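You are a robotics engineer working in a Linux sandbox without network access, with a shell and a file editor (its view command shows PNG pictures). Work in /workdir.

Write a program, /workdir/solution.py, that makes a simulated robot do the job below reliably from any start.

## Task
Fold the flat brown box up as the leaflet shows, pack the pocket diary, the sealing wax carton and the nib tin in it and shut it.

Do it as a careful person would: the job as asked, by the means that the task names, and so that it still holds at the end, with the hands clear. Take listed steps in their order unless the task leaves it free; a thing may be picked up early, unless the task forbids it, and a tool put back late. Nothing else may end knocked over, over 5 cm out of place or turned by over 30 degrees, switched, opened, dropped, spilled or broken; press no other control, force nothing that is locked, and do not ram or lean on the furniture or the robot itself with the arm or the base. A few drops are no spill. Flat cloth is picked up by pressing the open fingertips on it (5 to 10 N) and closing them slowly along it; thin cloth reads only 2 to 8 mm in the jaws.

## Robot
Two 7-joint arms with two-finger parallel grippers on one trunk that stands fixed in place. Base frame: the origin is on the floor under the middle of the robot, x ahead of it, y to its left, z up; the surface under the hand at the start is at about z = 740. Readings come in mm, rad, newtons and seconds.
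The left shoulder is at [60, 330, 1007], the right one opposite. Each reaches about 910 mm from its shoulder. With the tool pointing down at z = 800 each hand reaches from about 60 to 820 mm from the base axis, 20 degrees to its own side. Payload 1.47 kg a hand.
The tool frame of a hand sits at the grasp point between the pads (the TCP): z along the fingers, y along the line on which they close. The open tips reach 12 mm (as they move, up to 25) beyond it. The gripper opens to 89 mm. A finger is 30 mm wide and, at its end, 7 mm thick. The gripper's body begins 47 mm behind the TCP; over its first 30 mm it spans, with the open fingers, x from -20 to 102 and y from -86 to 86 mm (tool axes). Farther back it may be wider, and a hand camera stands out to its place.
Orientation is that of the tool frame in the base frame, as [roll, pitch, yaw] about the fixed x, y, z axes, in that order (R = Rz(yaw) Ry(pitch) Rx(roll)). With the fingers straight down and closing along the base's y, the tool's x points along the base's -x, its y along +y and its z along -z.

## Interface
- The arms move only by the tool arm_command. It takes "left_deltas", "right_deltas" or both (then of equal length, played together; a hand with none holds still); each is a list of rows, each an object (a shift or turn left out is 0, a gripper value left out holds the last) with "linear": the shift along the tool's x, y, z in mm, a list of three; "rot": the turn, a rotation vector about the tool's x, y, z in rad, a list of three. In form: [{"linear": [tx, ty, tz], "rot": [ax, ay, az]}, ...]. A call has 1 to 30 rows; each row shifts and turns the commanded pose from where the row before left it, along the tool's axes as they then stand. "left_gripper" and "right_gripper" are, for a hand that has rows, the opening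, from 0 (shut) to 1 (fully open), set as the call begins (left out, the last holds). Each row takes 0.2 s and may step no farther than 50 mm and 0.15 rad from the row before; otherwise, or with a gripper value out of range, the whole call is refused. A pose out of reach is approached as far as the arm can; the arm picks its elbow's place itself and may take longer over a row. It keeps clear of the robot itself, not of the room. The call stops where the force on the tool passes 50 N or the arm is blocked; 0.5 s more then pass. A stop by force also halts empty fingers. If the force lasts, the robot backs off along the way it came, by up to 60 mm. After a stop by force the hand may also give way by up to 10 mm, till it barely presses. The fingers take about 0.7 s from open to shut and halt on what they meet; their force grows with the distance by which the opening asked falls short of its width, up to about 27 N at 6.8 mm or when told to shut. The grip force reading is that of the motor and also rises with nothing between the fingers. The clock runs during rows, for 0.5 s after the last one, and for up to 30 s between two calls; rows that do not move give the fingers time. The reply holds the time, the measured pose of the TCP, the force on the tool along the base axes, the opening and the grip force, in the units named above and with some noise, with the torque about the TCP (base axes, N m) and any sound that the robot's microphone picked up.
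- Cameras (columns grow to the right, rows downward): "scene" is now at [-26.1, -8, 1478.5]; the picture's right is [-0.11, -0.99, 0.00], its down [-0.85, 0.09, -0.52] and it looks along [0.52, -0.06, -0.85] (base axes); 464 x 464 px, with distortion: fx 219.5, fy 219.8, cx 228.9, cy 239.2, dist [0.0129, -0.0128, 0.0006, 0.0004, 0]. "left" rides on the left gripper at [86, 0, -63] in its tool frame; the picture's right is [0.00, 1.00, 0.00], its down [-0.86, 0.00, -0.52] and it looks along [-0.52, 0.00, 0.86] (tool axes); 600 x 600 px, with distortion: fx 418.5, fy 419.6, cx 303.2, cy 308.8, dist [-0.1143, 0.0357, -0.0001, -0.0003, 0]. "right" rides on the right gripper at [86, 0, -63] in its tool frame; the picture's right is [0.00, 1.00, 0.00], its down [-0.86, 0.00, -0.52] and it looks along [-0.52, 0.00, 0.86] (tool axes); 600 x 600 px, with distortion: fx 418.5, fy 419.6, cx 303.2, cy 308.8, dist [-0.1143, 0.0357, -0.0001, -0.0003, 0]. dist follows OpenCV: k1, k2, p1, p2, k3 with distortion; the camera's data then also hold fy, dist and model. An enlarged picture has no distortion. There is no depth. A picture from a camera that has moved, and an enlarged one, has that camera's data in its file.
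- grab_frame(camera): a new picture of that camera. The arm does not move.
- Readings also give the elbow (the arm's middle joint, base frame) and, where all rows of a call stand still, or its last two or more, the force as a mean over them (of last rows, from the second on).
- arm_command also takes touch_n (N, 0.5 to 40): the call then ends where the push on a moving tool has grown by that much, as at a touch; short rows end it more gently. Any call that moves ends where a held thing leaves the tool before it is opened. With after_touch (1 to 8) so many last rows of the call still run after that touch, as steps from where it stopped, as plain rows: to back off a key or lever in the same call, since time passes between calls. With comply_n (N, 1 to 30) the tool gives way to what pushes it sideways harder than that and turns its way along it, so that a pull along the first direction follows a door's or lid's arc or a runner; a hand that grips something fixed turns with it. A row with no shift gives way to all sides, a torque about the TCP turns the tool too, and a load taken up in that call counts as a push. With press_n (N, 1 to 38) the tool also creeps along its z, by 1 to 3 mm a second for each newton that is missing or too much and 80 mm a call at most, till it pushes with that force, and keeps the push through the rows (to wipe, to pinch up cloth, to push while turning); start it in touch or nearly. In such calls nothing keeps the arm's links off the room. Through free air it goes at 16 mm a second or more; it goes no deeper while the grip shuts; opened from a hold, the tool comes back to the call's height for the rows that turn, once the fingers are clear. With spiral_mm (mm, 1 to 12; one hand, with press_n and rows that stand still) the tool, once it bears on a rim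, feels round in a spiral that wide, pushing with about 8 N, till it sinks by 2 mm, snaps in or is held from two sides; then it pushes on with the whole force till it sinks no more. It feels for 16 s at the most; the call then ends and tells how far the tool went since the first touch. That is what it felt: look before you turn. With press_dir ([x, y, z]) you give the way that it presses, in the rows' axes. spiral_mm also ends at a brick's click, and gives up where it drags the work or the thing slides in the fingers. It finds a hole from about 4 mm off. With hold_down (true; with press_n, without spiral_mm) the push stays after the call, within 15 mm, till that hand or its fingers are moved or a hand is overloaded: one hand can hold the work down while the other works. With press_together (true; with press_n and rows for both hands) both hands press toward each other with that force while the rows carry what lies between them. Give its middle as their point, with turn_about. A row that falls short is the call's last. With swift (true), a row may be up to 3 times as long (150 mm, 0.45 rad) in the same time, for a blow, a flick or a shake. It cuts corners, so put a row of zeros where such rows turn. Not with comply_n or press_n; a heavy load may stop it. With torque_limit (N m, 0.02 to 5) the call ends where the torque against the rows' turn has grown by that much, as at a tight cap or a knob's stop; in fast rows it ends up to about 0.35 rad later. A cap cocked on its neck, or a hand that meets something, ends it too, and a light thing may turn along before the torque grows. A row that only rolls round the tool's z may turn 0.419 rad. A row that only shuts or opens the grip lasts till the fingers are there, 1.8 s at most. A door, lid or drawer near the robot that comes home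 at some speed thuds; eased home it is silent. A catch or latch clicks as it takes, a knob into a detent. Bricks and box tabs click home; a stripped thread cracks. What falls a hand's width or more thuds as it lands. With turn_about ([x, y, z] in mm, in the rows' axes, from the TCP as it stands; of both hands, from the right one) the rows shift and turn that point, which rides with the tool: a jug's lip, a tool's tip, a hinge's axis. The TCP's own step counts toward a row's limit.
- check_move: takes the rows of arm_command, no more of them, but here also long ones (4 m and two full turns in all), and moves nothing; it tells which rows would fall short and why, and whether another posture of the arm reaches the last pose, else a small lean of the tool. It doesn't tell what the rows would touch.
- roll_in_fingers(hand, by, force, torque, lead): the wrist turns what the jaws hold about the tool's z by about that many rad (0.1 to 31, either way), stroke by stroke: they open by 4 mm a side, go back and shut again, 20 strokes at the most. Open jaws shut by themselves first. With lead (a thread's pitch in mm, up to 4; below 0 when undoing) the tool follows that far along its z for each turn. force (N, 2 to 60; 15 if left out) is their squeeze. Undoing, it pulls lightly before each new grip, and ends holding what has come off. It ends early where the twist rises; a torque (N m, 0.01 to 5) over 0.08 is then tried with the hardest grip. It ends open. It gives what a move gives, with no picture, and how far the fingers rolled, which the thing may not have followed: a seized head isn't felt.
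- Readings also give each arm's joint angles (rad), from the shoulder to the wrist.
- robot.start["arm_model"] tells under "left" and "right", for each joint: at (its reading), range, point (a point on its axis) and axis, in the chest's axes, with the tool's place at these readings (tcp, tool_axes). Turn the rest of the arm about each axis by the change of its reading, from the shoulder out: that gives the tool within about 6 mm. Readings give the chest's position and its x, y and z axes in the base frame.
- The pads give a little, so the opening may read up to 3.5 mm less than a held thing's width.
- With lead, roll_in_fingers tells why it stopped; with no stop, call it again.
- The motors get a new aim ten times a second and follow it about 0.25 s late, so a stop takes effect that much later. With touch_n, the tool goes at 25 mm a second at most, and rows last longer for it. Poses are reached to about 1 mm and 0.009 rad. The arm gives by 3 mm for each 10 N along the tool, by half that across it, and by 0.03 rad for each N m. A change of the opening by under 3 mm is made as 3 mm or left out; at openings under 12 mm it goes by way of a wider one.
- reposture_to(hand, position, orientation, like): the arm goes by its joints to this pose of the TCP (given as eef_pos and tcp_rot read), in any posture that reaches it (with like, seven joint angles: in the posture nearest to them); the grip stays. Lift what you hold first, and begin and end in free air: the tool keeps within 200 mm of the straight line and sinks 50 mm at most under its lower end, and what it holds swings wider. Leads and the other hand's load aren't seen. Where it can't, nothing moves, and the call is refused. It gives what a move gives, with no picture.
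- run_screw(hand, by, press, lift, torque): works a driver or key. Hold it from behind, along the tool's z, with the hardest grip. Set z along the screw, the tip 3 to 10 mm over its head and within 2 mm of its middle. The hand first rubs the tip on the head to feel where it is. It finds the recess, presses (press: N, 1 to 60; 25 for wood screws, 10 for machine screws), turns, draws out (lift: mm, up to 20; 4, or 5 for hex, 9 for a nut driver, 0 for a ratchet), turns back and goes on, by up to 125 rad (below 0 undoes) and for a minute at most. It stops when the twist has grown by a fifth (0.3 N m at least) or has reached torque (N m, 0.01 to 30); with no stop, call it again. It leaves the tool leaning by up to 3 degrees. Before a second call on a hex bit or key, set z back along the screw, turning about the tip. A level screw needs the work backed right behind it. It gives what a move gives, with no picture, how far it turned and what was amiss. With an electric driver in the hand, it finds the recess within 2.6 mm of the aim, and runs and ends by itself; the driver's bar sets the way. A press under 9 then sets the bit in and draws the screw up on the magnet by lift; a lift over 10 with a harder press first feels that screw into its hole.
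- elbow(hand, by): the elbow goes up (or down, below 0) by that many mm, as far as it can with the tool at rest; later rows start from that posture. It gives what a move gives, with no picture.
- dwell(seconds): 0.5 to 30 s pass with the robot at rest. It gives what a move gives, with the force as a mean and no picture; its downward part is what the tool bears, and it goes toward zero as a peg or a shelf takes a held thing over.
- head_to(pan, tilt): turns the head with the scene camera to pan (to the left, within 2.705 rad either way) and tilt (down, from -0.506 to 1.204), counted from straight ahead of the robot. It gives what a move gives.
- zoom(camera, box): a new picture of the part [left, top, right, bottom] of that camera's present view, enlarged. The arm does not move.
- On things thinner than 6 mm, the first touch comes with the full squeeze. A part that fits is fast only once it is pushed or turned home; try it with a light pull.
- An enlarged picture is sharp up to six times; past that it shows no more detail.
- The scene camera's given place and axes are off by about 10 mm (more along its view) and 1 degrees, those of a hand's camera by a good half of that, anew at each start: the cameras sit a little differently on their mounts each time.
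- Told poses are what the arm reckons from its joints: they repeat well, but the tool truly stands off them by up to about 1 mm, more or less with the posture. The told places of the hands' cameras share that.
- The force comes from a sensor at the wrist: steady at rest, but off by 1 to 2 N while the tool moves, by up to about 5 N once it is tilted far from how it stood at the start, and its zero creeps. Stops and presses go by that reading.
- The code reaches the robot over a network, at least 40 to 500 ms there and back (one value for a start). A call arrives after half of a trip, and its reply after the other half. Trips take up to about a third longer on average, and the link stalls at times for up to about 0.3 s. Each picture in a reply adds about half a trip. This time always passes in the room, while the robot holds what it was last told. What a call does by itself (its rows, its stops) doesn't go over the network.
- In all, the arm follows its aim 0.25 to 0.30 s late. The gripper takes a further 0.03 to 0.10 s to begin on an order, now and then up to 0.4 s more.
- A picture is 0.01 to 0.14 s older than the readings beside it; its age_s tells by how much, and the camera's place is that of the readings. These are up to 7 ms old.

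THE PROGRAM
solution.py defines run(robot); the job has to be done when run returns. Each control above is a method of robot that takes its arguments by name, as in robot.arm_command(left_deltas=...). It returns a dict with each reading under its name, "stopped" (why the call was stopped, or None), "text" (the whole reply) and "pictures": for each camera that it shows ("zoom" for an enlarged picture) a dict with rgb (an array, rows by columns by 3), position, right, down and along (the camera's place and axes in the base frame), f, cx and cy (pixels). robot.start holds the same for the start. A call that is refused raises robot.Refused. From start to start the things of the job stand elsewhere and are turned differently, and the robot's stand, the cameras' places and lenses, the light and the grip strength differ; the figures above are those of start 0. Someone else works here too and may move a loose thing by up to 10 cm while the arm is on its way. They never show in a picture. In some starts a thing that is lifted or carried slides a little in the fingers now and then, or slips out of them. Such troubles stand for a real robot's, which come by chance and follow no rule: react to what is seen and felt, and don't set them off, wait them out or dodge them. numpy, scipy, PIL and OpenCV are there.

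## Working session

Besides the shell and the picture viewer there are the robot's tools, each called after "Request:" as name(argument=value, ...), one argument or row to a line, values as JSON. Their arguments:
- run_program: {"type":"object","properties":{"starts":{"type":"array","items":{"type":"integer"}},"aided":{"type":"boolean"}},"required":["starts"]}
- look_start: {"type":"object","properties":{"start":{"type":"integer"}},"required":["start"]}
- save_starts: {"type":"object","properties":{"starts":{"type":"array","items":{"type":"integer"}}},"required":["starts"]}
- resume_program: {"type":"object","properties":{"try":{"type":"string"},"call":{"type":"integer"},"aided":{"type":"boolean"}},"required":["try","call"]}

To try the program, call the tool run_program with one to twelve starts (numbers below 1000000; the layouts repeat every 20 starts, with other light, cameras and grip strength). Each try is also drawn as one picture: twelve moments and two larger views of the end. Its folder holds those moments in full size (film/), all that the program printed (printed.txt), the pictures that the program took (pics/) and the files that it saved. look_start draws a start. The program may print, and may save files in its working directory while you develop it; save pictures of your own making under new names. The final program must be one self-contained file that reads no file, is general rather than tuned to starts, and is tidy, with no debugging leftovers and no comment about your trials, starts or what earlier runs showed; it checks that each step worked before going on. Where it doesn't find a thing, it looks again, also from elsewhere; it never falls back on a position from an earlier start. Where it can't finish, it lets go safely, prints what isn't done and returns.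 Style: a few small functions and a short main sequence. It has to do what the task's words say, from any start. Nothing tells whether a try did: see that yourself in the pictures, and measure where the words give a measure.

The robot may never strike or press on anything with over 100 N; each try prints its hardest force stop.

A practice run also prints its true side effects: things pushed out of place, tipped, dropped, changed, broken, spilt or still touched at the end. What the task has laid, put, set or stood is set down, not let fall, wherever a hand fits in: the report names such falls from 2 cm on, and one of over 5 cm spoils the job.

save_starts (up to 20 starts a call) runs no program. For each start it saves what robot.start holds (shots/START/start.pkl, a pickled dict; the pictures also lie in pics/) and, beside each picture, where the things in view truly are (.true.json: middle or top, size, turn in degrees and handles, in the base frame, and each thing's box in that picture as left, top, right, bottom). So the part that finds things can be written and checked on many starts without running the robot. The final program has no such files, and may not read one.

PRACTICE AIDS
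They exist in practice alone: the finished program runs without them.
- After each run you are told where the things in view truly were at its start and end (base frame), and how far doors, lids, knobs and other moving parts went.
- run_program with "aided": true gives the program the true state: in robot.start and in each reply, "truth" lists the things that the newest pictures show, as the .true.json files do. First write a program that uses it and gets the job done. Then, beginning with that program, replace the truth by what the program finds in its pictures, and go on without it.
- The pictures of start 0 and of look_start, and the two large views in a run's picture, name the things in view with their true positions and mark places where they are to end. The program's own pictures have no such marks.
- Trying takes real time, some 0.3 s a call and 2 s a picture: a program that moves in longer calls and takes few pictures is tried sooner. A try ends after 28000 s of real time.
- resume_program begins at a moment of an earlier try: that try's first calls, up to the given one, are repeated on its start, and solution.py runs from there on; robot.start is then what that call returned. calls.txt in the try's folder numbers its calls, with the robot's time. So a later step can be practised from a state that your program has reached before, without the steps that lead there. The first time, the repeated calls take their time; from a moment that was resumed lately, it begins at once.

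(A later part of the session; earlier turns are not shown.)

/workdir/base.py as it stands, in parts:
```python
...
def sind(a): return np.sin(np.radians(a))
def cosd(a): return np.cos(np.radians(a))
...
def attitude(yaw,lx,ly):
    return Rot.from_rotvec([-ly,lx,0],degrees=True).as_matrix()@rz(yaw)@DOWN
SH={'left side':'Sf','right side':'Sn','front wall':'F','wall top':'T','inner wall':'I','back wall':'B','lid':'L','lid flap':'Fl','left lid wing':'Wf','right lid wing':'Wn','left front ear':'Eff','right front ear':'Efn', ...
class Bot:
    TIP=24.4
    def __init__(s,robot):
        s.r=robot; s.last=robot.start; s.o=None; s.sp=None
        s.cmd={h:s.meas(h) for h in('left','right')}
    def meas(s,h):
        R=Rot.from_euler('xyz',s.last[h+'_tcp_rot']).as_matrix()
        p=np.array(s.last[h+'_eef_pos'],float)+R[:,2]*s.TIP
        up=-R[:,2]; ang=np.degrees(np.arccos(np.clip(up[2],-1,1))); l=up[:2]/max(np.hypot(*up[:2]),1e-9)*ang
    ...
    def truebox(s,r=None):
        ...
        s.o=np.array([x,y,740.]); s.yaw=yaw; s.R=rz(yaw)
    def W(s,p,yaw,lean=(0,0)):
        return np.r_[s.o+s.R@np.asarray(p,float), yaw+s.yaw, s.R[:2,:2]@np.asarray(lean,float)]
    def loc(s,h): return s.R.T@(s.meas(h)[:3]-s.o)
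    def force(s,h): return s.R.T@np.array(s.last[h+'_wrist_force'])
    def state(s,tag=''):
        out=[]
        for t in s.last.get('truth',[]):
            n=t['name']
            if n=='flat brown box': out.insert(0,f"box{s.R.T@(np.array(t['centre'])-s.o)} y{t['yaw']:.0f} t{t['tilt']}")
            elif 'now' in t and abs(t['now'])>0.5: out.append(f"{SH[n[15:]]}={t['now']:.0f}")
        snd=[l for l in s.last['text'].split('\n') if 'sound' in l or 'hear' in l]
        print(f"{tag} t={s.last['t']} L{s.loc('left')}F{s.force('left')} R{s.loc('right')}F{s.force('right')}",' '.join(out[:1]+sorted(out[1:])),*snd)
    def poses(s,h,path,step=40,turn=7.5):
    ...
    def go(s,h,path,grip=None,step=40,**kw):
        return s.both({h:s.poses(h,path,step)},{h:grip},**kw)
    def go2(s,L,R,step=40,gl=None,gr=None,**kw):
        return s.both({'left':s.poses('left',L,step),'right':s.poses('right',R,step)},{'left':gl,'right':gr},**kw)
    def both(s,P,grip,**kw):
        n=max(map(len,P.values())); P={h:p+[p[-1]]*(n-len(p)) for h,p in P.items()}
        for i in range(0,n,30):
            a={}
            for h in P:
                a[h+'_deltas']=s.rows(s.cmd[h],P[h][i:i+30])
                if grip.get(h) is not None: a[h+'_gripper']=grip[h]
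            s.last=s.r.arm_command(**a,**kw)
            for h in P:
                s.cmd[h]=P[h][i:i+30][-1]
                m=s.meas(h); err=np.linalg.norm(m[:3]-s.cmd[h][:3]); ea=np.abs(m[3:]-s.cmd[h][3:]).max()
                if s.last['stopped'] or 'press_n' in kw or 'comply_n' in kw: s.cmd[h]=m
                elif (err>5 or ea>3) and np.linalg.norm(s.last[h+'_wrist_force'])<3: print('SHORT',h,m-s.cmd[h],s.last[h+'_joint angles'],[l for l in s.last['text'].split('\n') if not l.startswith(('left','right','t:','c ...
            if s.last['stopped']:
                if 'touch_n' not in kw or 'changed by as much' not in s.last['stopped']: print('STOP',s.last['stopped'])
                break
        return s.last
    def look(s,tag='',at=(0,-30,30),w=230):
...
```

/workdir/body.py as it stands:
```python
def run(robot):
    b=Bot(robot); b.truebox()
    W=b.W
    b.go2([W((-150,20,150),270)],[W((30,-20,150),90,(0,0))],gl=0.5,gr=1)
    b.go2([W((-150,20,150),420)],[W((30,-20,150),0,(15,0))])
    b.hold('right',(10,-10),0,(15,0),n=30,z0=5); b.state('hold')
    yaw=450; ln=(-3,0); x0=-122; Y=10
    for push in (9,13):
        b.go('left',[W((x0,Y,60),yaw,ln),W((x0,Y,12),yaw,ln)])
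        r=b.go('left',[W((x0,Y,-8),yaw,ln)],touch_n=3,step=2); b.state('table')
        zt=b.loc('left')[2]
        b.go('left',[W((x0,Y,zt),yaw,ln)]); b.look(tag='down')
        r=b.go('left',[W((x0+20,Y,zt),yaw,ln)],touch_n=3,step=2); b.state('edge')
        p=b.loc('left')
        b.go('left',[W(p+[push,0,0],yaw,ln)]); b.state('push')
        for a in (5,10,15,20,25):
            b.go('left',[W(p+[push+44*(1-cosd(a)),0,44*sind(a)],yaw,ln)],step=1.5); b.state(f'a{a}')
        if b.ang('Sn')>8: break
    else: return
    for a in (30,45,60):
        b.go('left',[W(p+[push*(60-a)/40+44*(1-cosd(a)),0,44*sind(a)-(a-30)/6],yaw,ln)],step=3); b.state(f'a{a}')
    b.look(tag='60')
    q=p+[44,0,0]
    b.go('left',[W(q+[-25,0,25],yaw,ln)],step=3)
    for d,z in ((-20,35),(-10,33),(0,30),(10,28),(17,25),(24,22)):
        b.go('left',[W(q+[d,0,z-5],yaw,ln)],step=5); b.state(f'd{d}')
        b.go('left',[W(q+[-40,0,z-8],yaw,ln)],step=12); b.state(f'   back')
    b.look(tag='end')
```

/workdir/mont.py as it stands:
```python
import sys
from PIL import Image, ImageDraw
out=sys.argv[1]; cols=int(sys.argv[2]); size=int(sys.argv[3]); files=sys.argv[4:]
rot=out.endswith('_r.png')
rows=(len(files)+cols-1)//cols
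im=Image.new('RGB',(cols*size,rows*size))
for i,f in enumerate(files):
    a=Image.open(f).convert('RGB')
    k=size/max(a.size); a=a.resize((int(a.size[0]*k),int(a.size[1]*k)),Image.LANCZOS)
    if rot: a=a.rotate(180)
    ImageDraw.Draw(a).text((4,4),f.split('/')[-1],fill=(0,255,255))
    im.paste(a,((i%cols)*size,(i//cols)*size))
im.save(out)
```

View /workdir/pics/m.png

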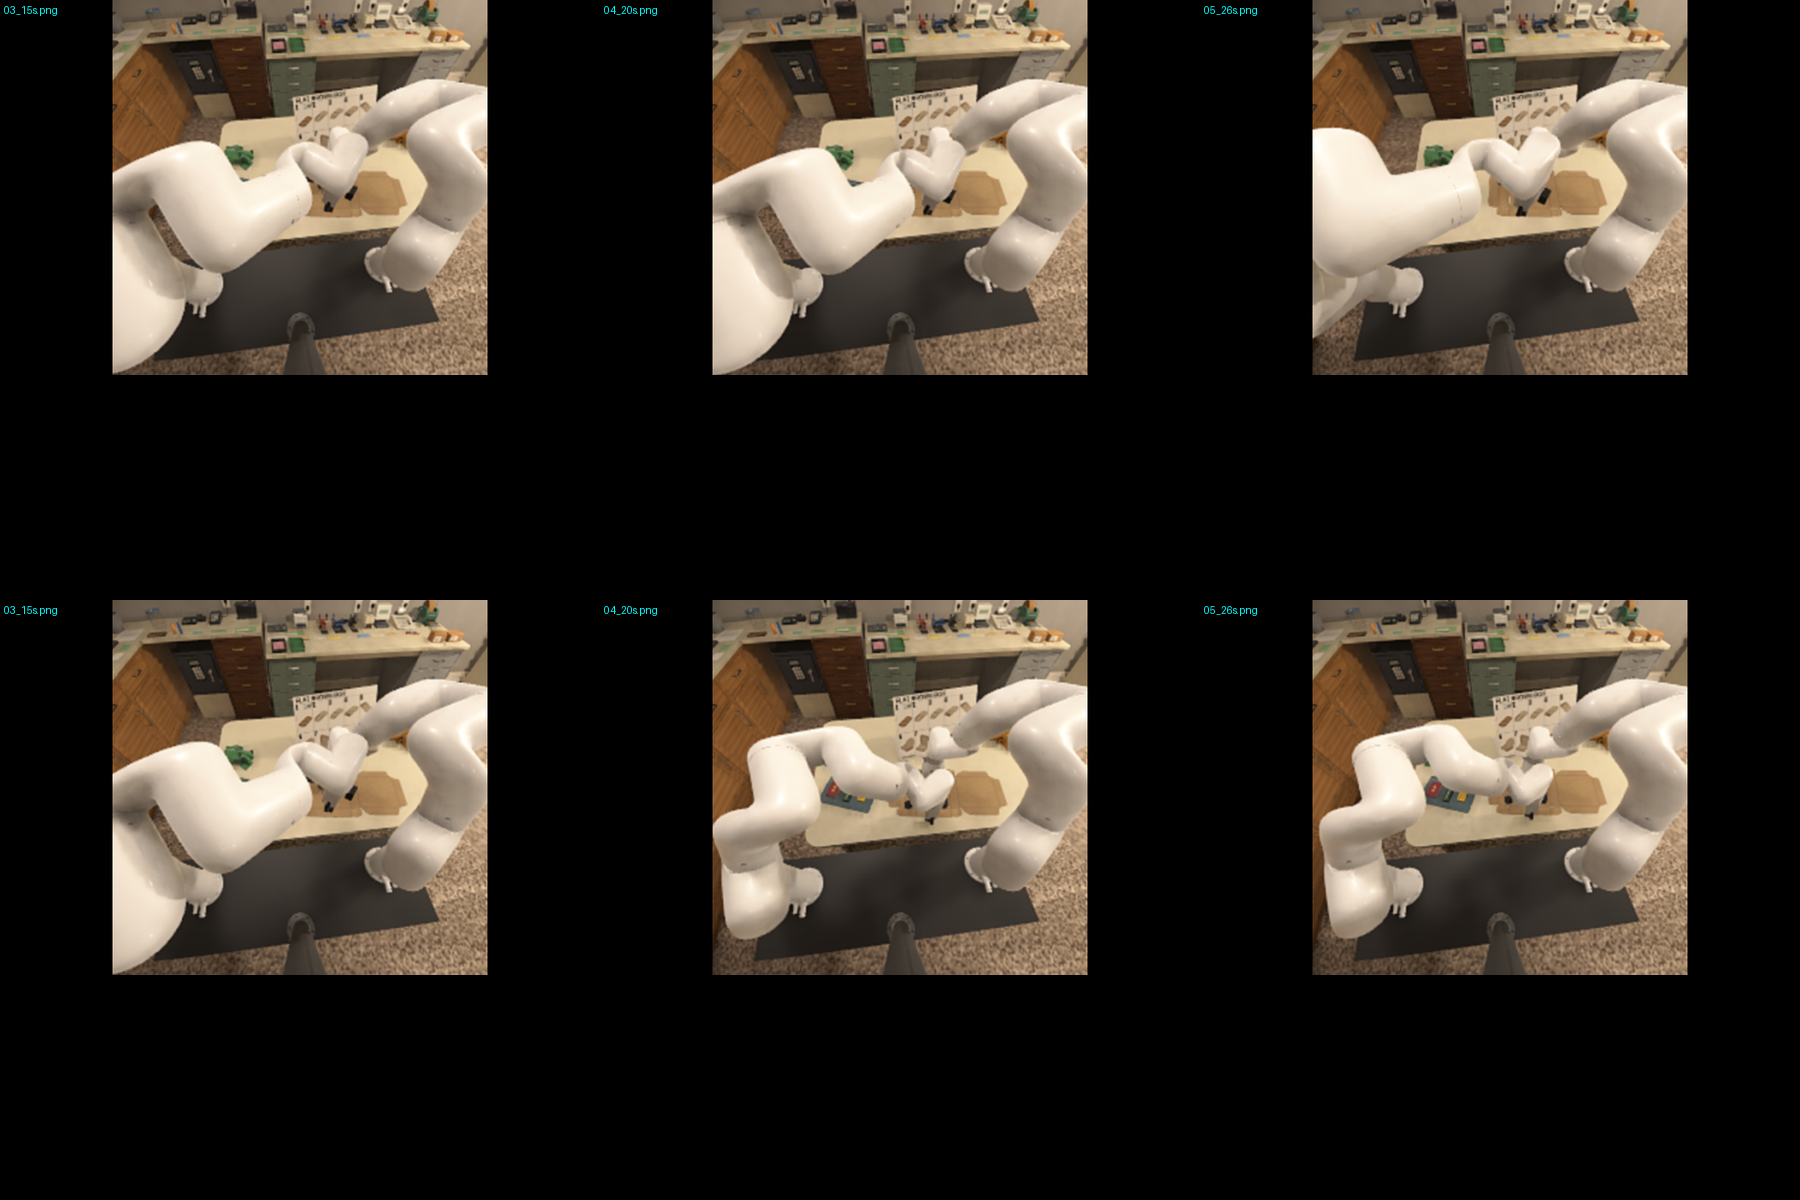

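```bash
cd /workdir; python3 - <<'E'
s=open('base.py').read()
i=s.index("                elif (err>5"); j=s.index("            if s.last['stopped']:\n                if 'touch_n'")
s=s[:i]+'''                elif (err>5 or ea>3) and np.linalg.norm(s.last[h+'_wrist_force'])<3:
                    print('SHORT',h,m-s.cmd[h],s.last[h+'_joint angles'],[l for l in s.last['text'].split('\\n') if not l.split(':')[0] in s.last]); s.cmd[h]=m
'''+s[j:]
open('base.py','w').write(s)
s=open('body.py').read()
s=s.replace("b.go2([W((-150,20,150),420)],[W((30,-20,150),0,(15,0))])","b.go2([W((-150,20,150),270)],[W((30,-20,150),0,(15,0))])").replace("yaw=450","yaw=270")
open('body.py','w').write(s)
E
cat base.py body.py > solution.py
```

```text
(no output)
```

Request:
run_program(
  starts=[0],
  aided=true,
)

```text
start 0: the program ran to its end; ended at 88 s after 46 calls; force stops 0; side effects: flat box is still touched; picture: runs/013_start0/film.png
truly, at the start (base frame, mm): flat brown box middle [409.0, -195.0, 741.0], turned 173.0 degrees; pocket diary middle [463.0, 251.0, 752.0], turned -21.0 degrees; flat brown box inside top [409.0, -197.0, 743.0], turned 173.0 degrees; sealing wax carton middle [436.0, 181.0, 752.0], turned -21.0 degrees; nib tin middle [411.0, 117.0, 752.0], turned -21.0 degrees; order tray middle [437.0, 184.0, 745.0], turned -21.0 degrees; green cloth middle [673.0, 250.0, 761.0], its own corners [[708.0, 166.0, 763.0], [581.0, 206.0, 743.0], [641.0, 226.0, 783.0], [766.0, 237.0, 741.0]], 30% lying open; flat brown box left side middle [522.0, -210.0, 741.0], turned to 0.0 degrees (shut 90.0, open 0.0); flat brown box front wall middle [424.0, -78.0, 741.0], turned to -0.0 degrees (shut 90.0, open 0.0); flat brown box right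 side middle [297.0, -181.0, 741.0], turned to 0.0 degrees (shut 90.0, open 0.0); flat brown box back wall middle [394.0, -313.0, 741.0], turned to -0.0 degrees (shut 90.0, open 0.0); flat brown box wall top middle [428.0, -53.0, 741.0], turned to 0.0 degrees (shut 90.0, open 0.0); flat brown box left front ear middle [537.0, -90.0, 741.0], turned to -0.0 degrees (shut 90.0, open 0.0); flat brown box inner wall middle [431.0, -29.0, 741.0], turned to 0.0 degrees (shut 90.0, open 0.0); flat brown box left back ear middle [506.0, -326.0, 741.0], turned to 0.0 degrees (shut 90.0, open 0.0); flat brown box right front ear middle [313.0, -62.0, 741.0], turned to -0.0 degrees (shut 90.0, open 0.0)
truly, at the end (base frame, mm): flat brown box middle [420.0, -195.0, 741.0], turned 172.0 degrees; pocket diary middle [463.0, 251.0, 752.0], turned -21.0 degrees; flat brown box inside top [420.0, -196.0, 743.0], turned 172.0 degrees; sealing wax carton middle [436.0, 181.0, 752.0], turned -21.0 degrees; nib tin middle [411.0, 117.0, 752.0], turned -21.0 degrees; flat brown box right side middle [308.0, -179.0, 743.0], turned to 4.4 degrees (shut 90.0, open 0.0); flat brown box left side middle [532.0, -210.0, 742.0], turned to 0.0 degrees (shut 90.0, open 0.0); flat brown box back wall middle [404.0, -312.0, 741.0], turned to 0.0 degrees (shut 90.0, open 0.0); flat brown box right front ear middle [324.0, -60.0, 743.0], turned to 0.0 degrees (shut 90.0, open 0.0); flat brown box right back ear middle [292.0, -296.0, 743.0], turned to 0.1 degrees (shut 90.0, open 0.0); flat brown box front wall middle [436.0, -77.0, 742.0], turned to 0.0 degrees (shut 90.0, open 0.0); flat brown box wall top middle [439.0, -53.0, 742.0], turned to -0.0 degrees (shut 90.0, open 0.0); flat brown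 box inner wall middle [443.0, -28.0, 742.0], turned to -0.0 degrees (shut 90.0, open 0.0); flat brown box lid middle [389.0, -424.0, 742.0], turned to -0.0 degrees (shut 90.0, open 0.0); flat brown box left lid wing middle [491.0, -441.0, 742.0], turned to 0.0 degrees (shut 90.0, open 0.0); flat brown box right lid wing middle [286.0, -413.0, 742.0], turned to 0.0 degrees (shut 90.0, open 0.0)
truly, parts that move: flat brown box left side turns from 90 (shut) to 0 (open) degrees: 0 at the start, 0 to 0 on the way, 0 at the end; flat brown box front wall turns from 90 (shut) to 0 (open) degrees: -0 at the start, -0 to -0 on the way, 0 at the end; flat brown box right side turns from 90 (shut) to 0 (open) degrees: 0 at the start, 0 to 21 on the way, 4.4 at the end; flat brown box back wall turns from 90 (shut) to 0 (open) degrees: -0 at the start, -0 to -0 on the way, 0 at the end; flat brown box wall top turns from 90 (shut) to 0 (open) degrees: 0 at the start, 0 to 0 on the way, -0 at the end; flat brown box left front ear turns from 90 (shut) to 0 (open) degrees: -0 at the start, -0 to -0 on the way, 0 at the end; flat brown box inner wall turns from 90 (shut) to 0 (open) degrees: 0 at the start, 0 to 0 on the way, -0 at the end; flat brown box left back ear turns from 90 (shut) to 0 (open) degrees: 0 at the start, 0 to 0 on the way, 0 at the end
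 28.2] box[10.9  1.4  1. ] y172 t0 Sn=15
a25 t=55.1 L[-96.7  10.1  15.9]F[-12.9   1.8  -1.9] R[20.1 -8.2 -7.3]F[ 1.2 -4.1 30.8] box[10.9  1.4  1. ] y172 t0 Sn=21
a30 t=56.5 L[-88.3  10.2  22.4]F[ 0.2 -0.1 -0.1] R[20.2 -8.2 -7.3]F[ 1.  -4.  31.4] box[10.9  1.4  1. ] y172 t0 Sn=4
a45 t=58.1 L[-86.3  10.2  29.7]F[0.1 0.1 0. ] R[20.2 -8.2 -7.3]F[ 0.9 -4.  31.5] box[10.9  1.4  1. ] y172 t0 Sn=4
a60 t=59.6 L[-82.2  10.2  33.7]F[-0.4 -0.1 -0.6] R[20.2 -8.2 -7.3]F[ 0.8 -3.9 31.6] box[10.9  1.4  1. ] y172 t0 Sn=4
60 t=59.6 L[-82.2  10.2  33.7]F[-0.4 -0.1 -0.6] R[20.2 -8.2 -7.3]F[ 0.8 -3.9 31.6] box[10.9  1.4  1. ] y172 t0 Sn=4
d-20 t=62.8 L[-80.5  10.5  30.9]F[ 0.2  0.2 -0.3] R[20.2 -8.2 -7.3]F[ 0.7 -3.9 31.7] box[10.9  1.4  1. ] y172 t0 Sn=4
   back t=64.1 L[-100.2   10.5   28.3]F[-0.   0.1 -0.2] R[20.2 -8.1 -7.3]F[ 1.  -4.  31.1] box[10.9  1.4  1. ] y172 t0 Sn=4
d-10 t=66.3 L[-72.1   9.9  27.8]F[-2.9 -0.2 -0.7] R[20.1 -8.2 -7.2]F[ 2.1 -3.6 31.1] box[10.9  1.4  1. ] y172 t0 Sn=4
   back t=67.8 L[-100.3   10.6   25.9]F[0.2 0.3 0.2] R[20.2 -8.1 -7.3]F[ 0.8 -4.  31.1] box[10.9  1.4  1. ] y172 t0 Sn=4
d0 t=70.3 L[-66.5   9.5  23.6]F[-6.2  0.4 -1.1] R[20.  -8.4 -7. ]F[ 3.  -3.6 30.9] box[10.9  1.4  1. ] y172 t0 Sn=4
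   back t=71.9 L[-102.4   10.2   22.5]F[-0.2  0.1 -0.3] R[20.2 -8.1 -7.3]F[ 1.  -3.9 31.1] box[10.9  1.4  1. ] y172 t0 Sn=4
d10 t=74.8 L[-65.8   9.2  22.4]F[-5.3  0.5 -0.8] R[20.1 -8.2 -7.1]F[ 2.7 -3.5 31.1] box[10.9  1.4  1. ] y172 t0 Sn=4
SHORT left [-10.4   1.1   0.4   0.1  -0.1   0.1] [1.222, 0.51, -0.089, 1.92, -0.003, 0.684, -0.546] []
   back t=76.6 L[-112.3    9.8   21.2]F[-0.1 -0.5 -0.1] R[20.2 -8.  -7.3]F[ 0.8 -3.7 31.1] box[10.9  1.4  1. ] y172 t0 Sn=4
d17 t=79.7 L[-64.4   9.5  19.1]F[-3.   0.2 -0.9] R[20.1 -8.4 -7.2]F[ 2.8 -2.4 28.6] box[10.9  1.4  1. ] y172 t0 Sn=4
SHORT left [-17.8   2.7  -1.2   0.1  -0.1   0.1] [1.243, 0.506, -0.098, 1.941, 0.003, 0.668, -0.539] []
   back t=81.7 L[-119.9   10.5   16.6]F[-0.   0.1 -0.2] R[20.2 -8.4 -7.3]F[ 1.4 -2.9 28.8] box[10.9  1.4  1. ] y172 t0 Sn=4
SHORT left [-25.5   3.   -0.6   0.   -0.2   0.1] [1.154, 0.592, -0.094, 1.794, 0.01, 0.723, -0.628] []
d24 t=85.2 L[-63.5   9.8  17.2]F[-2.5  0.1 -0.4] R[20.2 -8.4 -7.2]F[ 2.7 -2.6 28.6] box[10.9  1.4  1. ] y172 t0 Sn=4
   back t=86.9 L[-101.6   10.6   15.4]F[ 0.1  0.  -0.3] R[20.2 -8.3 -7.3]F[ 1.3 -2.9 28.9] box[10.9  1.4  1. ] y172 t0 Sn=4
end t=86.9 L[-101.6   10.6   15.4]F[ 0.1  0.  -0.3] R[20.2 -8.3 -7.3]F[ 1.3 -2.9 28.9] box[10.9  1.4  1. ] y172 t0 Sn=4
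```

```bash
cd /workdir; head -12 runs/013_start0/printed.txt
```

```text
hold t=15.1 L[-151.2   20.4  149.7]F[ 0.1 -0.1 -0.4] R[11.6 -9.4 -6.2]F[-9.6 -5.3 29.1] box[1.  0.1 1. ] y173 t0
table t=19.8 L[-123.4   10.2    0.7]F[-0.2 -0.   0. ] R[12.1 -9.1 -6.1]F[-8.8 -4.6 28.4] box[2.  0.3 1. ] y173 t0
down t=21.6 L[-121.7   10.     0.7]F[-0.3 -0.3  1.1] R[12.3 -9.  -6.1]F[-8.3 -4.4 28.4] box[2.  0.3 1. ] y173 t0
edge t=24.8 L[-109.9   10.4    0.9]F[-0.1 -0.1  0.8] R[12.5 -8.9 -6.1]F[-8.6 -3.8 30.2] box[2.  0.3 1. ] y173 t0
push t=26.5 L[-106.1    9.9    0.5]F[-8.5  3.4  4.4] R[14.9 -8.6 -6.8]F[-5.9 -3.9 30.9] box[5.  0.6 1. ] y173 t0
STOP stopped in row 3 (left hand): the held thing left the tool; the commanded pose is now the measured one
a5 t=28.5 L[-106.5    9.9    1.5]F[-0.8  0.2 -0.1] R[15.3 -8.4 -6.8]F[-5.1 -3.5 30.1] box[5.  0.6 1. ] y173 t0 Sn=2
a10 t=30.8 L[-104.9   10.8    6.1]F[-6.6  0.3 -2.5] R[15.8 -8.2 -6.8]F[-4.  -3.2 29.3] box[6.  0.8 1. ] y172 t0 Sn=7
a15 t=32.3 L[-99.   10.2  13. ]F[ 0.3 -0.2  0. ] R[16.1 -8.3 -6.8]F[-3.8 -3.2 29.5] box[6.  0.8 1. ] y172 t0
a20 t=33.7 L[-97.8  11.2  16.5]F[-0.1 -0.1 -0.4] R[16.1 -8.3 -6.8]F[-3.5 -3.1 29.1] box[6.  0.8 1. ] y172 t0
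a25 t=35.3 L[-96.6  10.4  20.2]F[-0.   0.2 -0.2] R[16.2 -8.3 -6.8]F[-3.7 -3.2 29.2] box[6.  0.8 1. ] y172 t0
table t=39.4 L[-121.9   10.4    1. ]F[-0.1  0.1 -0.1] R[16.2 -8.3 -6.8]F[-3.4 -3.3 29. ] box[6.  0.8 1. ] y172 t0
```

```bash
cd /workdir; sed -n 12,20p runs/013_start0/printed.txt
```

```text
table t=39.4 L[-121.9   10.4    1. ]F[-0.1  0.1 -0.1] R[16.2 -8.3 -6.8]F[-3.4 -3.3 29. ] box[6.  0.8 1. ] y172 t0
down t=40.4 L[-121.8   10.3    1. ]F[-0.   0.1 -0.2] R[16.3 -8.2 -6.8]F[-3.3 -3.1 28.9] box[6.  0.8 1. ] y172 t0
edge t=44.2 L[-105.9   10.     0.8]F[-0.4 -0.1 -0.3] R[16.3 -8.2 -6.8]F[-3.3 -3.1 28.9] box[6.9 0.9 1. ] y172 t0
push t=45.8 L[-101.6    9.5    0.2]F[-13.6   4.3   5.3] R[18.4 -8.4 -7.2]F[ 0.7 -4.1 28.6] box[8.9 1.1 1. ] y172 t0
STOP stopped in row 3 (left hand): the held thing left the tool; the commanded pose is now the measured one
a5 t=47.9 L[-102.8    9.5    1.6]F[-1.3  0.1 -0.1] R[18.7 -8.3 -7.2]F[ 0.3 -4.  29.7] box[8.9 1.1 1. ] y172 t0 Sn=1
a10 t=50.6 L[-100.5    9.7    4.6]F[-13.2   2.3  -1.2] R[19.4 -8.3 -6.9]F[ 1.5 -3.9 29.2] box[9.9 1.3 1. ] y172 t0 Sn=6
a15 t=52.1 L[-99.7   9.8   7.9]F[-12.2   1.8  -2.2] R[19.6 -8.3 -6.9]F[ 2.2 -3.8 28.6] box[9.9 1.3 1. ] y172 t0 Sn=10
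a20 t=53.5 L[-98.8   9.8  11.3]F[-12.    1.2  -3.1] R[19.9 -8.2 -6.9]F[ 2.8 -3.6 28.2] box[10.9  1.4  1. ] y172 t0 Sn=15
```

```bash
cd /workdir; python3 - <<'E'
s=open('base.py').read()
s=s.replace('''    def W(s,p,yaw,lean=(0,0)):
        return np.r_[s.o+s.R@np.asarray(p,float), yaw+s.yaw, s.R[:2,:2]@np.asarray(lean,float)]
''','''    def W(s,p,yaw,lean=(0,0),off=(0,0,0)):
        a=np.r_[yaw+s.yaw, s.R[:2,:2]@np.asarray(lean,float)]
        return np.r_[s.o+s.R@np.asarray(p,float)-attitude(*a)@np.asarray(off,float), a]
    def pt(s,h,off):
        m=s.meas(h); return s.R.T@(m[:3]+attitude(*m[3:])@np.asarray(off,float)-s.o)
''')
s=s.replace("class Bot:","def tip(w,side=0,dy=0,dz=0):\n    return np.array([0,side*(w/2+dy),np.sqrt(55**2-(w/2-8.9)**2)-54.3+dz])\nclass Bot:")
s=s.replace('''print(f"{tag} t={s.last['t']} L{s.loc('left')}F{s.force('left')} R{s.loc('right')}F{s.force('right')}",''','''print(f"{tag}",*[f"{h[0].upper()}{s.loc(h)}F{s.force(h)}w{s.last[h+'_width']}g{s.last[h+'_gripper_force']:.0f}" for h in s.show],''')
s=s.replace("s.sp=None\n","s.sp=None; s.show=['left','right']\n",1)
open('base.py','w').write(s)
E
cat > body.py <<'E'
def run(robot):
    b=Bot(robot); b.truebox(); b.show=['right']
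    W=b.W; h='right'
    # yaw 90: camera toward +Y, tool y = +X, so side +1 is the inner finger of the near wall
    yaw=90; w=80; Y=0
    b.go(h,[W((-140,Y,100),yaw,(-2,0),tip(w,-1))],grip=w/88.8)
    b.go(h,[W((-138,Y,8),yaw,(-2,0),tip(w,-1))])
    b.go(h,[W((-138,Y,-8),yaw,(-2,0),tip(w,-1))],touch_n=3,step=2); b.state('touch')
    w=b.last['right_width']; print(b.pt(h,tip(w,-1)),b.pt(h,tip(w,1)))
    A=b.pt(h,tip(w,1)); pre=8
    b.go(h,[W(A-[0,0,pre],yaw,(-2,0),tip(w,1))],step=3); b.state('press')
    w1=w-5
    b.go(h,[W(A-[2.5,0,pre],yaw,(-2,0),tip(w1,1))]*3,step=3,grip=(w-14)/88.8); b.state('squeeze')
    A=A-[2.5,0,0]; a=w1-44
    for th in (8,16,24,32,40,48):
        d=np.array([a+44*cosd(th),44*sind(th)]); phi=np.degrees(np.arctan2(d[1],d[0]))-2
        b.go(h,[W(A-[0,0,pre],yaw,(phi,0),tip(np.hypot(*d),1))],step=3); b.state(f'th{th} {np.hypot(*d):.1f}')
        w=b.last['right_width']; print('    ',b.pt(h,tip(w,-1)),b.pt(h,tip(w,1)))
    b.look('end')
    b.go(h,[W(A+[0,0,5],yaw,(phi,0),tip(89,1))]*3,grip=1); b.look('open')
E
cat base.py body.py > solution.py
```

```text
(no output)
```

Request:
run_program(
  starts=[0],
  aided=true,
)

```text
start 0: the program ran to its end; ended at 23 s after 14 calls; force stops 0; side effects: none; picture: runs/014_start0/film.png
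truly, at the start (base frame, mm): flat brown box middle [409.0, -195.0, 741.0], turned 173.0 degrees; pocket diary middle [463.0, 251.0, 752.0], turned -21.0 degrees; flat brown box inside top [409.0, -197.0, 743.0], turned 173.0 degrees; sealing wax carton middle [436.0, 181.0, 752.0], turned -21.0 degrees; nib tin middle [411.0, 117.0, 752.0], turned -21.0 degrees; order tray middle [437.0, 184.0, 745.0], turned -21.0 degrees; green cloth middle [673.0, 250.0, 761.0], its own corners [[708.0, 166.0, 763.0], [581.0, 206.0, 743.0], [641.0, 226.0, 783.0], [766.0, 237.0, 741.0]], 30% lying open; flat brown box left side middle [522.0, -210.0, 741.0], turned to 0.0 degrees (shut 90.0, open 0.0); flat brown box front wall middle [424.0, -78.0, 741.0], turned to -0.0 degrees (shut 90.0, open 0.0); flat brown box right side middle [297.0, -181.0, 741.0], turned to 0.0 degrees (shut 90.0, open 0.0); flat brown box back wall middle [394.0, -313.0, 741.0], turned to -0.0 degrees (shut 90.0, open 0.0); flat brown box wall top middle [428.0, -53.0, 741.0], turned to 0.0 degrees (shut 90.0, open 0.0); flat brown box left front ear middle [537.0, -90.0, 741.0], turned to -0.0 degrees (shut 90.0, open 0.0); flat brown box inner wall middle [431.0, -29.0, 741.0], turned to 0.0 degrees (shut 90.0, open 0.0); flat brown box left back ear middle [506.0, -326.0, 741.0], turned to 0.0 degrees (shut 90.0, open 0.0); flat brown box right front ear middle [313.0, -62.0, 741.0], turned to -0.0 degrees (shut 90.0, open 0.0)
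truly, at the end (base frame, mm): flat brown box middle [410.0, -196.0, 742.0], turned 173.0 degrees; pocket diary middle [463.0, 251.0, 752.0], turned -21.0 degrees; sealing wax carton middle [436.0, 181.0, 752.0], turned -21.0 degrees; nib tin middle [411.0, 117.0, 752.0], turned -21.0 degrees; flat brown box right side middle [298.0, -181.0, 742.0], turned to 0.0 degrees (shut 90.0, open 0.0); flat brown box right back ear middle [283.0, -298.0, 742.0], turned to 0.0 degrees (shut 90.0, open 0.0); flat brown box right front ear middle [314.0, -62.0, 742.0], turned to 0.0 degrees (shut 90.0, open 0.0); flat brown box front wall middle [425.0, -78.0, 742.0], turned to 0.1 degrees (shut 90.0, open 0.0); flat brown box back wall middle [395.0, -313.0, 741.0], turned to -0.0 degrees (shut 90.0, open 0.0); flat brown box wall top middle [429.0, -54.0, 742.0], turned to -0.0 degrees (shut 90.0, open 0.0); flat brown box inner wall middle [432.0, -30.0, 742.0], turned to -0.0 degrees (shut 90.0, open 0.0); flat brown box left side middle [522.0, -210.0, 742.0], turned to 0.1 degrees (shut 90.0, open 0.0); flat brown box right lid wing middle [277.0, -414.0, 742.0], turned to 0.0 degrees (shut 90.0, open 0.0); flat brown box left back ear middle [507.0, -327.0, 742.0], turned to 0.1 degrees (shut 90.0, open 0.0); order tray middle [437.0, 184.0, 745.0], turned -21.0 degrees; flat brown box left front ear middle [538.0, -91.0, 742.0], turned to 0.1 degrees (shut 90.0, open 0.0)
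truly, parts that move: flat brown box left side turns from 90 (shut) to 0 (open) degrees: 0 at the start, 0 to 0.1 on the way, 0.1 at the end; flat brown box front wall turns from 90 (shut) to 0 (open) degrees: -0 at the start, -0 to 0.1 on the way, 0.1 at the end; flat brown box right side turns from 90 (shut) to 0 (open) degrees: 0 at the start, 0 to 10.4 on the way, 0 at the end; flat brown box back wall turns from 90 (shut) to 0 (open) degrees: -0 at the start, -0 to -0 on the way, -0 at the end; flat brown box wall top turns from 90 (shut) to 0 (open) degrees: 0 at the start, 0 to 0 on the way, -0 at the end; flat brown box left front ear turns from 90 (shut) to 0 (open) degrees: -0 at the start, -0 to 0.1 on the way, 0.1 at the end; flat brown box inner wall turns from 90 (shut) to 0 (open) degrees: 0 at the start, 0 to 0 on the way, -0 at the end; flat brown box left back ear turns from 90 (shut) to 0 (open) degrees: 0 at the start, 0 to 0.1 on the way, 0.1 at the end
touch R[-97.3   0.2  -7.3]F[-0.1 -0.4  0.8]w80.0g0 box[0. 0. 1.] y173 t0
[-137.6    0.3    0.3] [-57.6   0.2   3. ]
press R[-96.9   0.4  -9.2]F[-4.1 -3.  19.4]w84.0g10 box[0. 0. 1.] y173 t0
squeeze R[-97.7   1.3  -5.1]F[-11.6  -2.7  29.4]w71.6g23 box[1.  0.1 1. ] y173 t0
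th8 74.8 R[-94.2   1.9  -4.7]F[-3.5 -4.8 21.5]w71.6g18 box[5.  0.6 1. ] y172 t0 Sn=2
     [-129.9    1.8    2.2] [-58.3   1.9   1.1]
th16 74.3 R[-94.1   2.2  -1.7]F[-3.2 -4.9 20.1]w71.6g18 box[5.  0.6 1. ] y172 t0 Sn=10
     [-129.1    2.1    8.2] [-57.9   2.3   1.1]
STOP stopped in row 2 (right hand): the held thing left the tool; the commanded pose is now the measured one
th24 73.4 R[-95.1   1.7  -1.6]F[-0.1 -0.7  1.9]w65.6g0 box[1.  0.1 1. ] y173 t0
     [-126.3    1.6    9.6] [-62.    1.8  -3.5]
th32 72.2 R[-95.3   1.3  -0.1]F[1.5 0.5 2.9]w66.0g1 box[1.  0.1 1. ] y173 t0
     [-125.5    1.2   14.1] [-62.3   1.5  -4.9]
th40 70.6 R[-95.3   0.6   2.5]F[0.4 0.7 2.1]w66.0g0 box[0. 0. 1.] y173 t0
     [-124.1    0.6   19.2] [-62.8   0.5  -5.2]
th48 68.7 R[-93.4   0.1   5.6]F[-0.1  0.4  2.3]w65.6g0 box[ 1.1 -0.9  1. ] y173 t0
     [-120.7    0.1   24.5] [-61.9   0.   -4.7]
end R[-93.4   0.1   5.6]F[-0.1  0.4  2.3]w65.6g0 box[ 1.1 -0.9  1. ] y173 t0
open R[-105.6    0.3   16.4]F[ 0.6 -0.4 -0.5]w88.8g0 box[ 1.1 -0.9  2. ] y173 t0
```

```bash
cd /workdir; python3 mont.py pics/m.png 2 700 runs/014_start0/pics/*zoom.png
```

```text
(no output)
```

View /workdir/pics/m.png

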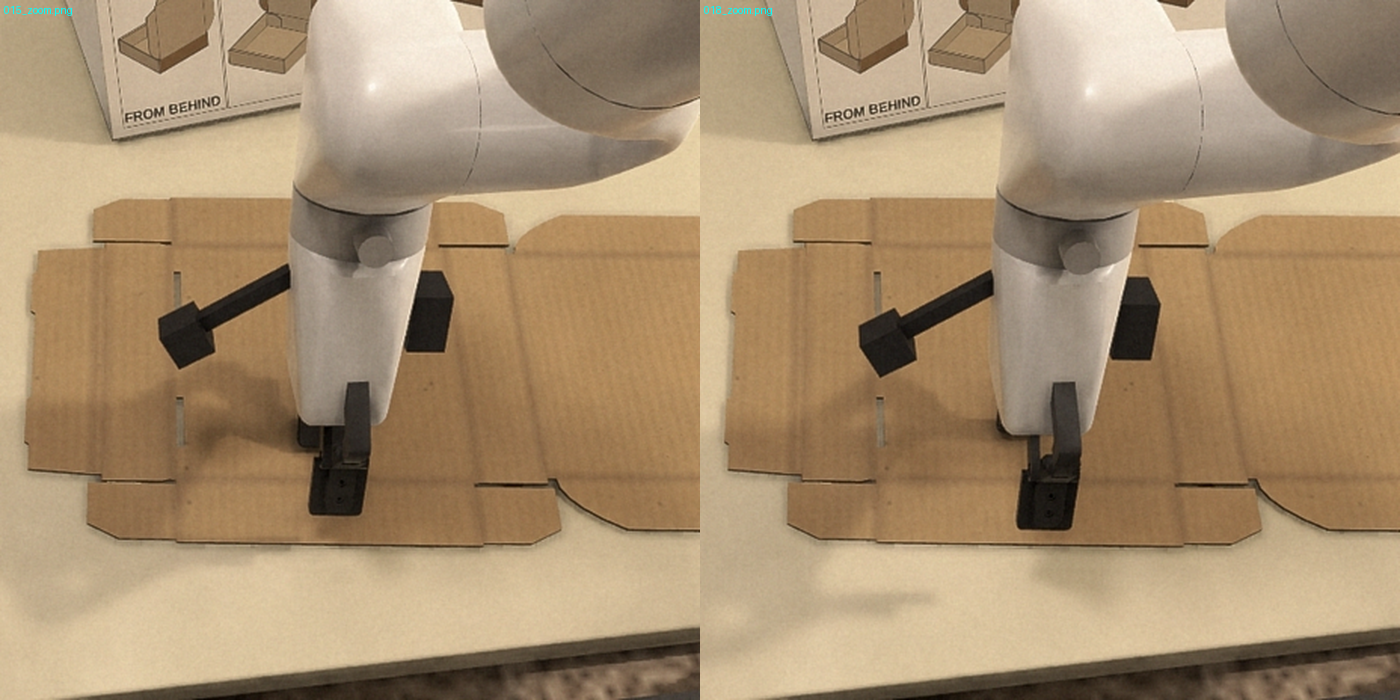

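```bash
cd /workdir; cat > body.py <<'E'
def down(b,h,a=None):
    return (attitude(*(b.cmd[h] if a is None else a)[3:]).T@[0,0,-1]).tolist()
def run(robot):
    b=Bot(robot); b.truebox(); b.show=['right']
    W=b.W; h='right'
    yaw=90; w=80; Y=0
    b.go(h,[W((-140,Y,100),yaw,(-2,0),tip(w,-1))],grip=w/88.8)
    b.go(h,[W((-138,Y,8),yaw,(-2,0),tip(w,-1))])
    b.go(h,[W((-138,Y,-8),yaw,(-2,0),tip(w,-1))],touch_n=3,step=2); b.state('touch')
    b.go(h,[b.cmd[h]]*3,press_n=6,grip=75/88.8); b.state('close')
    for f in (20,34):
        b.go(h,[b.cmd[h]]*3,press_n=f); b.state('press')
    b.go(h,[b.cmd[h]]*3,press_n=34,grip=0); b.state('squeeze')
    phi=-2
    for th in (10,20,30,40,50):
        w=b.last['right_width']; A=b.pt(h,tip(w,1)); print('    ',b.pt(h,tip(w,-1)),A)
        a=w-44 if th==10 else a
        d=np.array([a+44*cosd(th),44*sind(th)]); phi1=np.degrees(np.arctan2(d[1],d[0]))-2
        b.go(h,[W(A,yaw,(p,0),tip(w,1)) for p in np.linspace(phi,phi1,4)[1:]],press_n=34,press_dir=down(b,h)); b.state(f'th{th} {np.hypot(*d):.1f}'); phi=phi1
    b.look('end')
    b.go(h,[W(A+[0,0,5],yaw,(phi,0),tip(89,1))]*3,grip=1); b.look('open')
E
cat base.py body.py > solution.py
```

```text
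(no output)
```

Request:
run_program(
  starts=[0],
  aided=true,
)

```text
start 0: the program ran to its end; ended at 25 s after 15 calls; force stops 2, the hardest at 50 N; side effects: flat box right side is still touched; picture: runs/015_start0/film.png
truly, at the start (base frame, mm): flat brown box middle [409.0, -195.0, 741.0], turned 173.0 degrees; pocket diary middle [463.0, 251.0, 752.0], turned -21.0 degrees; flat brown box inside top [409.0, -197.0, 743.0], turned 173.0 degrees; sealing wax carton middle [436.0, 181.0, 752.0], turned -21.0 degrees; nib tin middle [411.0, 117.0, 752.0], turned -21.0 degrees; order tray middle [437.0, 184.0, 745.0], turned -21.0 degrees; green cloth middle [673.0, 250.0, 761.0], its own corners [[708.0, 166.0, 763.0], [581.0, 206.0, 743.0], [641.0, 226.0, 783.0], [766.0, 237.0, 741.0]], 30% lying open; flat brown box left side middle [522.0, -210.0, 741.0], turned to 0.0 degrees (shut 90.0, open 0.0); flat brown box front wall middle [424.0, -78.0, 741.0], turned to -0.0 degrees (shut 90.0, open 0.0); flat brown box right side middle [297.0, -181.0, 741.0], turned to 0.0 degrees (shut 90.0, open 0.0); flat brown box back wall middle [394.0, -313.0, 741.0], turned to -0.0 degrees (shut 90.0, open 0.0); flat brown box wall top middle [428.0, -53.0, 741.0], turned to 0.0 degrees (shut 90.0, open 0.0); flat brown box left front ear middle [537.0, -90.0, 741.0], turned to -0.0 degrees (shut 90.0, open 0.0); flat brown box inner wall middle [431.0, -29.0, 741.0], turned to 0.0 degrees (shut 90.0, open 0.0); flat brown box left back ear middle [506.0, -326.0, 741.0], turned to 0.0 degrees (shut 90.0, open 0.0); flat brown box right front ear middle [313.0, -62.0, 741.0], turned to -0.0 degrees (shut 90.0, open 0.0)
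truly, at the end (base frame, mm): flat brown box middle [438.0, -198.0, 741.0], turned 171.0 degrees; pocket diary middle [463.0, 251.0, 752.0], turned -21.0 degrees; sealing wax carton middle [436.0, 181.0, 752.0], turned -21.0 degrees; nib tin middle [411.0, 117.0, 752.0], turned -21.0 degrees; flat brown box right side middle [326.0, -180.0, 741.0], turned to -0.0 degrees (shut 90.0, open 0.0); flat brown box right back ear middle [308.0, -296.0, 742.0], turned to 0.9 degrees (shut 90.0, open 0.0); flat brown box right front ear middle [346.0, -61.0, 742.0], turned to 0.3 degrees (shut 90.0, open 0.0); flat brown box back wall middle [419.0, -314.0, 741.0], turned to 0.0 degrees (shut 90.0, open 0.0); flat brown box front wall middle [457.0, -81.0, 742.0], turned to 0.2 degrees (shut 90.0, open 0.0); flat brown box wall top middle [461.0, -56.0, 742.0], turned to -0.0 degrees (shut 90.0, open 0.0); flat brown box inner wall middle [465.0, -32.0, 742.0], turned to -0.0 degrees (shut 90.0, open 0.0); flat brown box right lid wing middle [298.0, -412.0, 742.0], turned to 0.0 degrees (shut 90.0, open 0.0); order tray middle [437.0, 184.0, 745.0], turned -21.0 degrees; flat brown box left side middle [550.0, -216.0, 742.0], turned to 0.0 degrees (shut 90.0, open 0.0); flat brown box lid middle [401.0, -426.0, 741.0], turned to -0.0 degrees (shut 90.0, open 0.0); green cloth middle [673.0, 250.0, 761.0], its own corners [[708.0, 166.0, 763.0], [581.0, 206.0, 743.0], [641.0, 226.0, 783.0], [766.0, 237.0, 741.0]], 30% lying open
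truly, parts that move: flat brown box left side turns from 90 (shut) to 0 (open) degrees: 0 at the start, 0 to 0 on the way, 0 at the end; flat brown box front wall turns from 90 (shut) to 0 (open) degrees: -0 at the start, -0 to 0.3 on the way, 0.2 at the end; flat brown box right side turns from 90 (shut) to 0 (open) degrees: 0 at the start, -0.1 to 0.5 on the way, -0 at the end; flat brown box back wall turns from 90 (shut) to 0 (open) degrees: -0 at the start, -0 to -0 on the way, 0 at the end; flat brown box wall top turns from 90 (shut) to 0 (open) degrees: 0 at the start, 0 to 0 on the way, -0 at the end; flat brown box left front ear turns from 90 (shut) to 0 (open) degrees: -0 at the start, -0 to -0 on the way, 0 at the end; flat brown box inner wall turns from 90 (shut) to 0 (open) degrees: 0 at the start, 0 to 0 on the way, -0 at the end; flat brown box left back ear turns from 90 (shut) to 0 (open) degrees: 0 at the start, 0 to 0.1 on the way, 0.1 at the end
touch R[-97.6  -0.7  -7.3]F[ 0.2 -0.3  0.7]w80.0g0 box[0. 0. 2.] y173 t0
close R[-97.   -0.1  -5.9]F[ 0.5 -1.3  3.4]w75.6g2 box[0. 0. 1.] y173 t0
press R[-96.5  -0.   -7. ]F[-3.  -6.6 21. ]w78.0g10 box[0. 0. 1.] y173 t0
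press R[-96.    0.2  -8.5]F[-5.6 -9.5 33.1]w80.8g17 box[0. 0. 1.] y173 t0
squeeze R[-96.6  -0.1  -6.3]F[-10.5 -10.1  38.3]w76.0g22 box[0. 0. 1.] y173 t0
     [-134.9   -0.2    0.2] [-58.9   0.1   2.5]
STOP stopped in row 3 (right hand): the force on the tool passed its limit at 50 N (the readings are from after the stop); the commanded pose is now the measured one
th10 75.7 R[-93.5   2.1  -2.8]F[-6.3 -3.1 16.7]w63.6g14 box[8.9 1.1 2. ] y172 t0
     [-125.4    2.4    0.5] [-61.8   1.9   2.5]
STOP stopped in row 3 (right hand): the force on the tool passed its limit at 50 N (the readings are from after the stop); the commanded pose is now the measured one
th20 74.9 R[-89.2   4.    3.2]F[-3.4 -0.9  8.7]w32.8g5 box[28.2  0.6  2. ] y171 t0
     [-105.6    4.     2.9] [-72.8   3.9   3.1]
th30 73.5 R[-90.5   4.2   2.5]F[-9.6 -5.9 41.1]w0.0g21 box[34.2  0.3  1. ] y171 t0 Ebn=1
     [-90.5   4.2   2.5] [-90.5   4.2   2.5]
STOP stopped in row 3 (right hand): the held thing left the tool; the commanded pose is now the measured one
th40 71.5 R[-89.8   4.1   3.4]F[-1.7 -1.3  5.5]w0.0g20 box[35.2  0.4  1. ] y171 t0 Ebn=1
     [-89.8   4.1   3.4] [-89.8   4.1   3.4]
th50 69.1 R[-89.6   4.2   3. ]F[-6.5 -5.8 36.3]w0.0g20 box[35.2  0.4  2. ] y171 t0 Ebn=1
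end R[-89.6   4.2   3. ]F[-6.5 -5.8 36.3]w0.0g20 box[35.2  0.4  1. ] y171 t0 Ebn=1
SHORT right [ -1.3  -0.1 -11.7  -0.1  -0.7   0.3] [1.021, 0.098, -0.571, 2.602, 0.377, 0.895, -1.304] []
open R[-136.3    3.9    6.1]F[-0.4 -0.7  1.4]w89.2g0 box[29.1  0.7  1. ] y171 t0 Ebn=1
```

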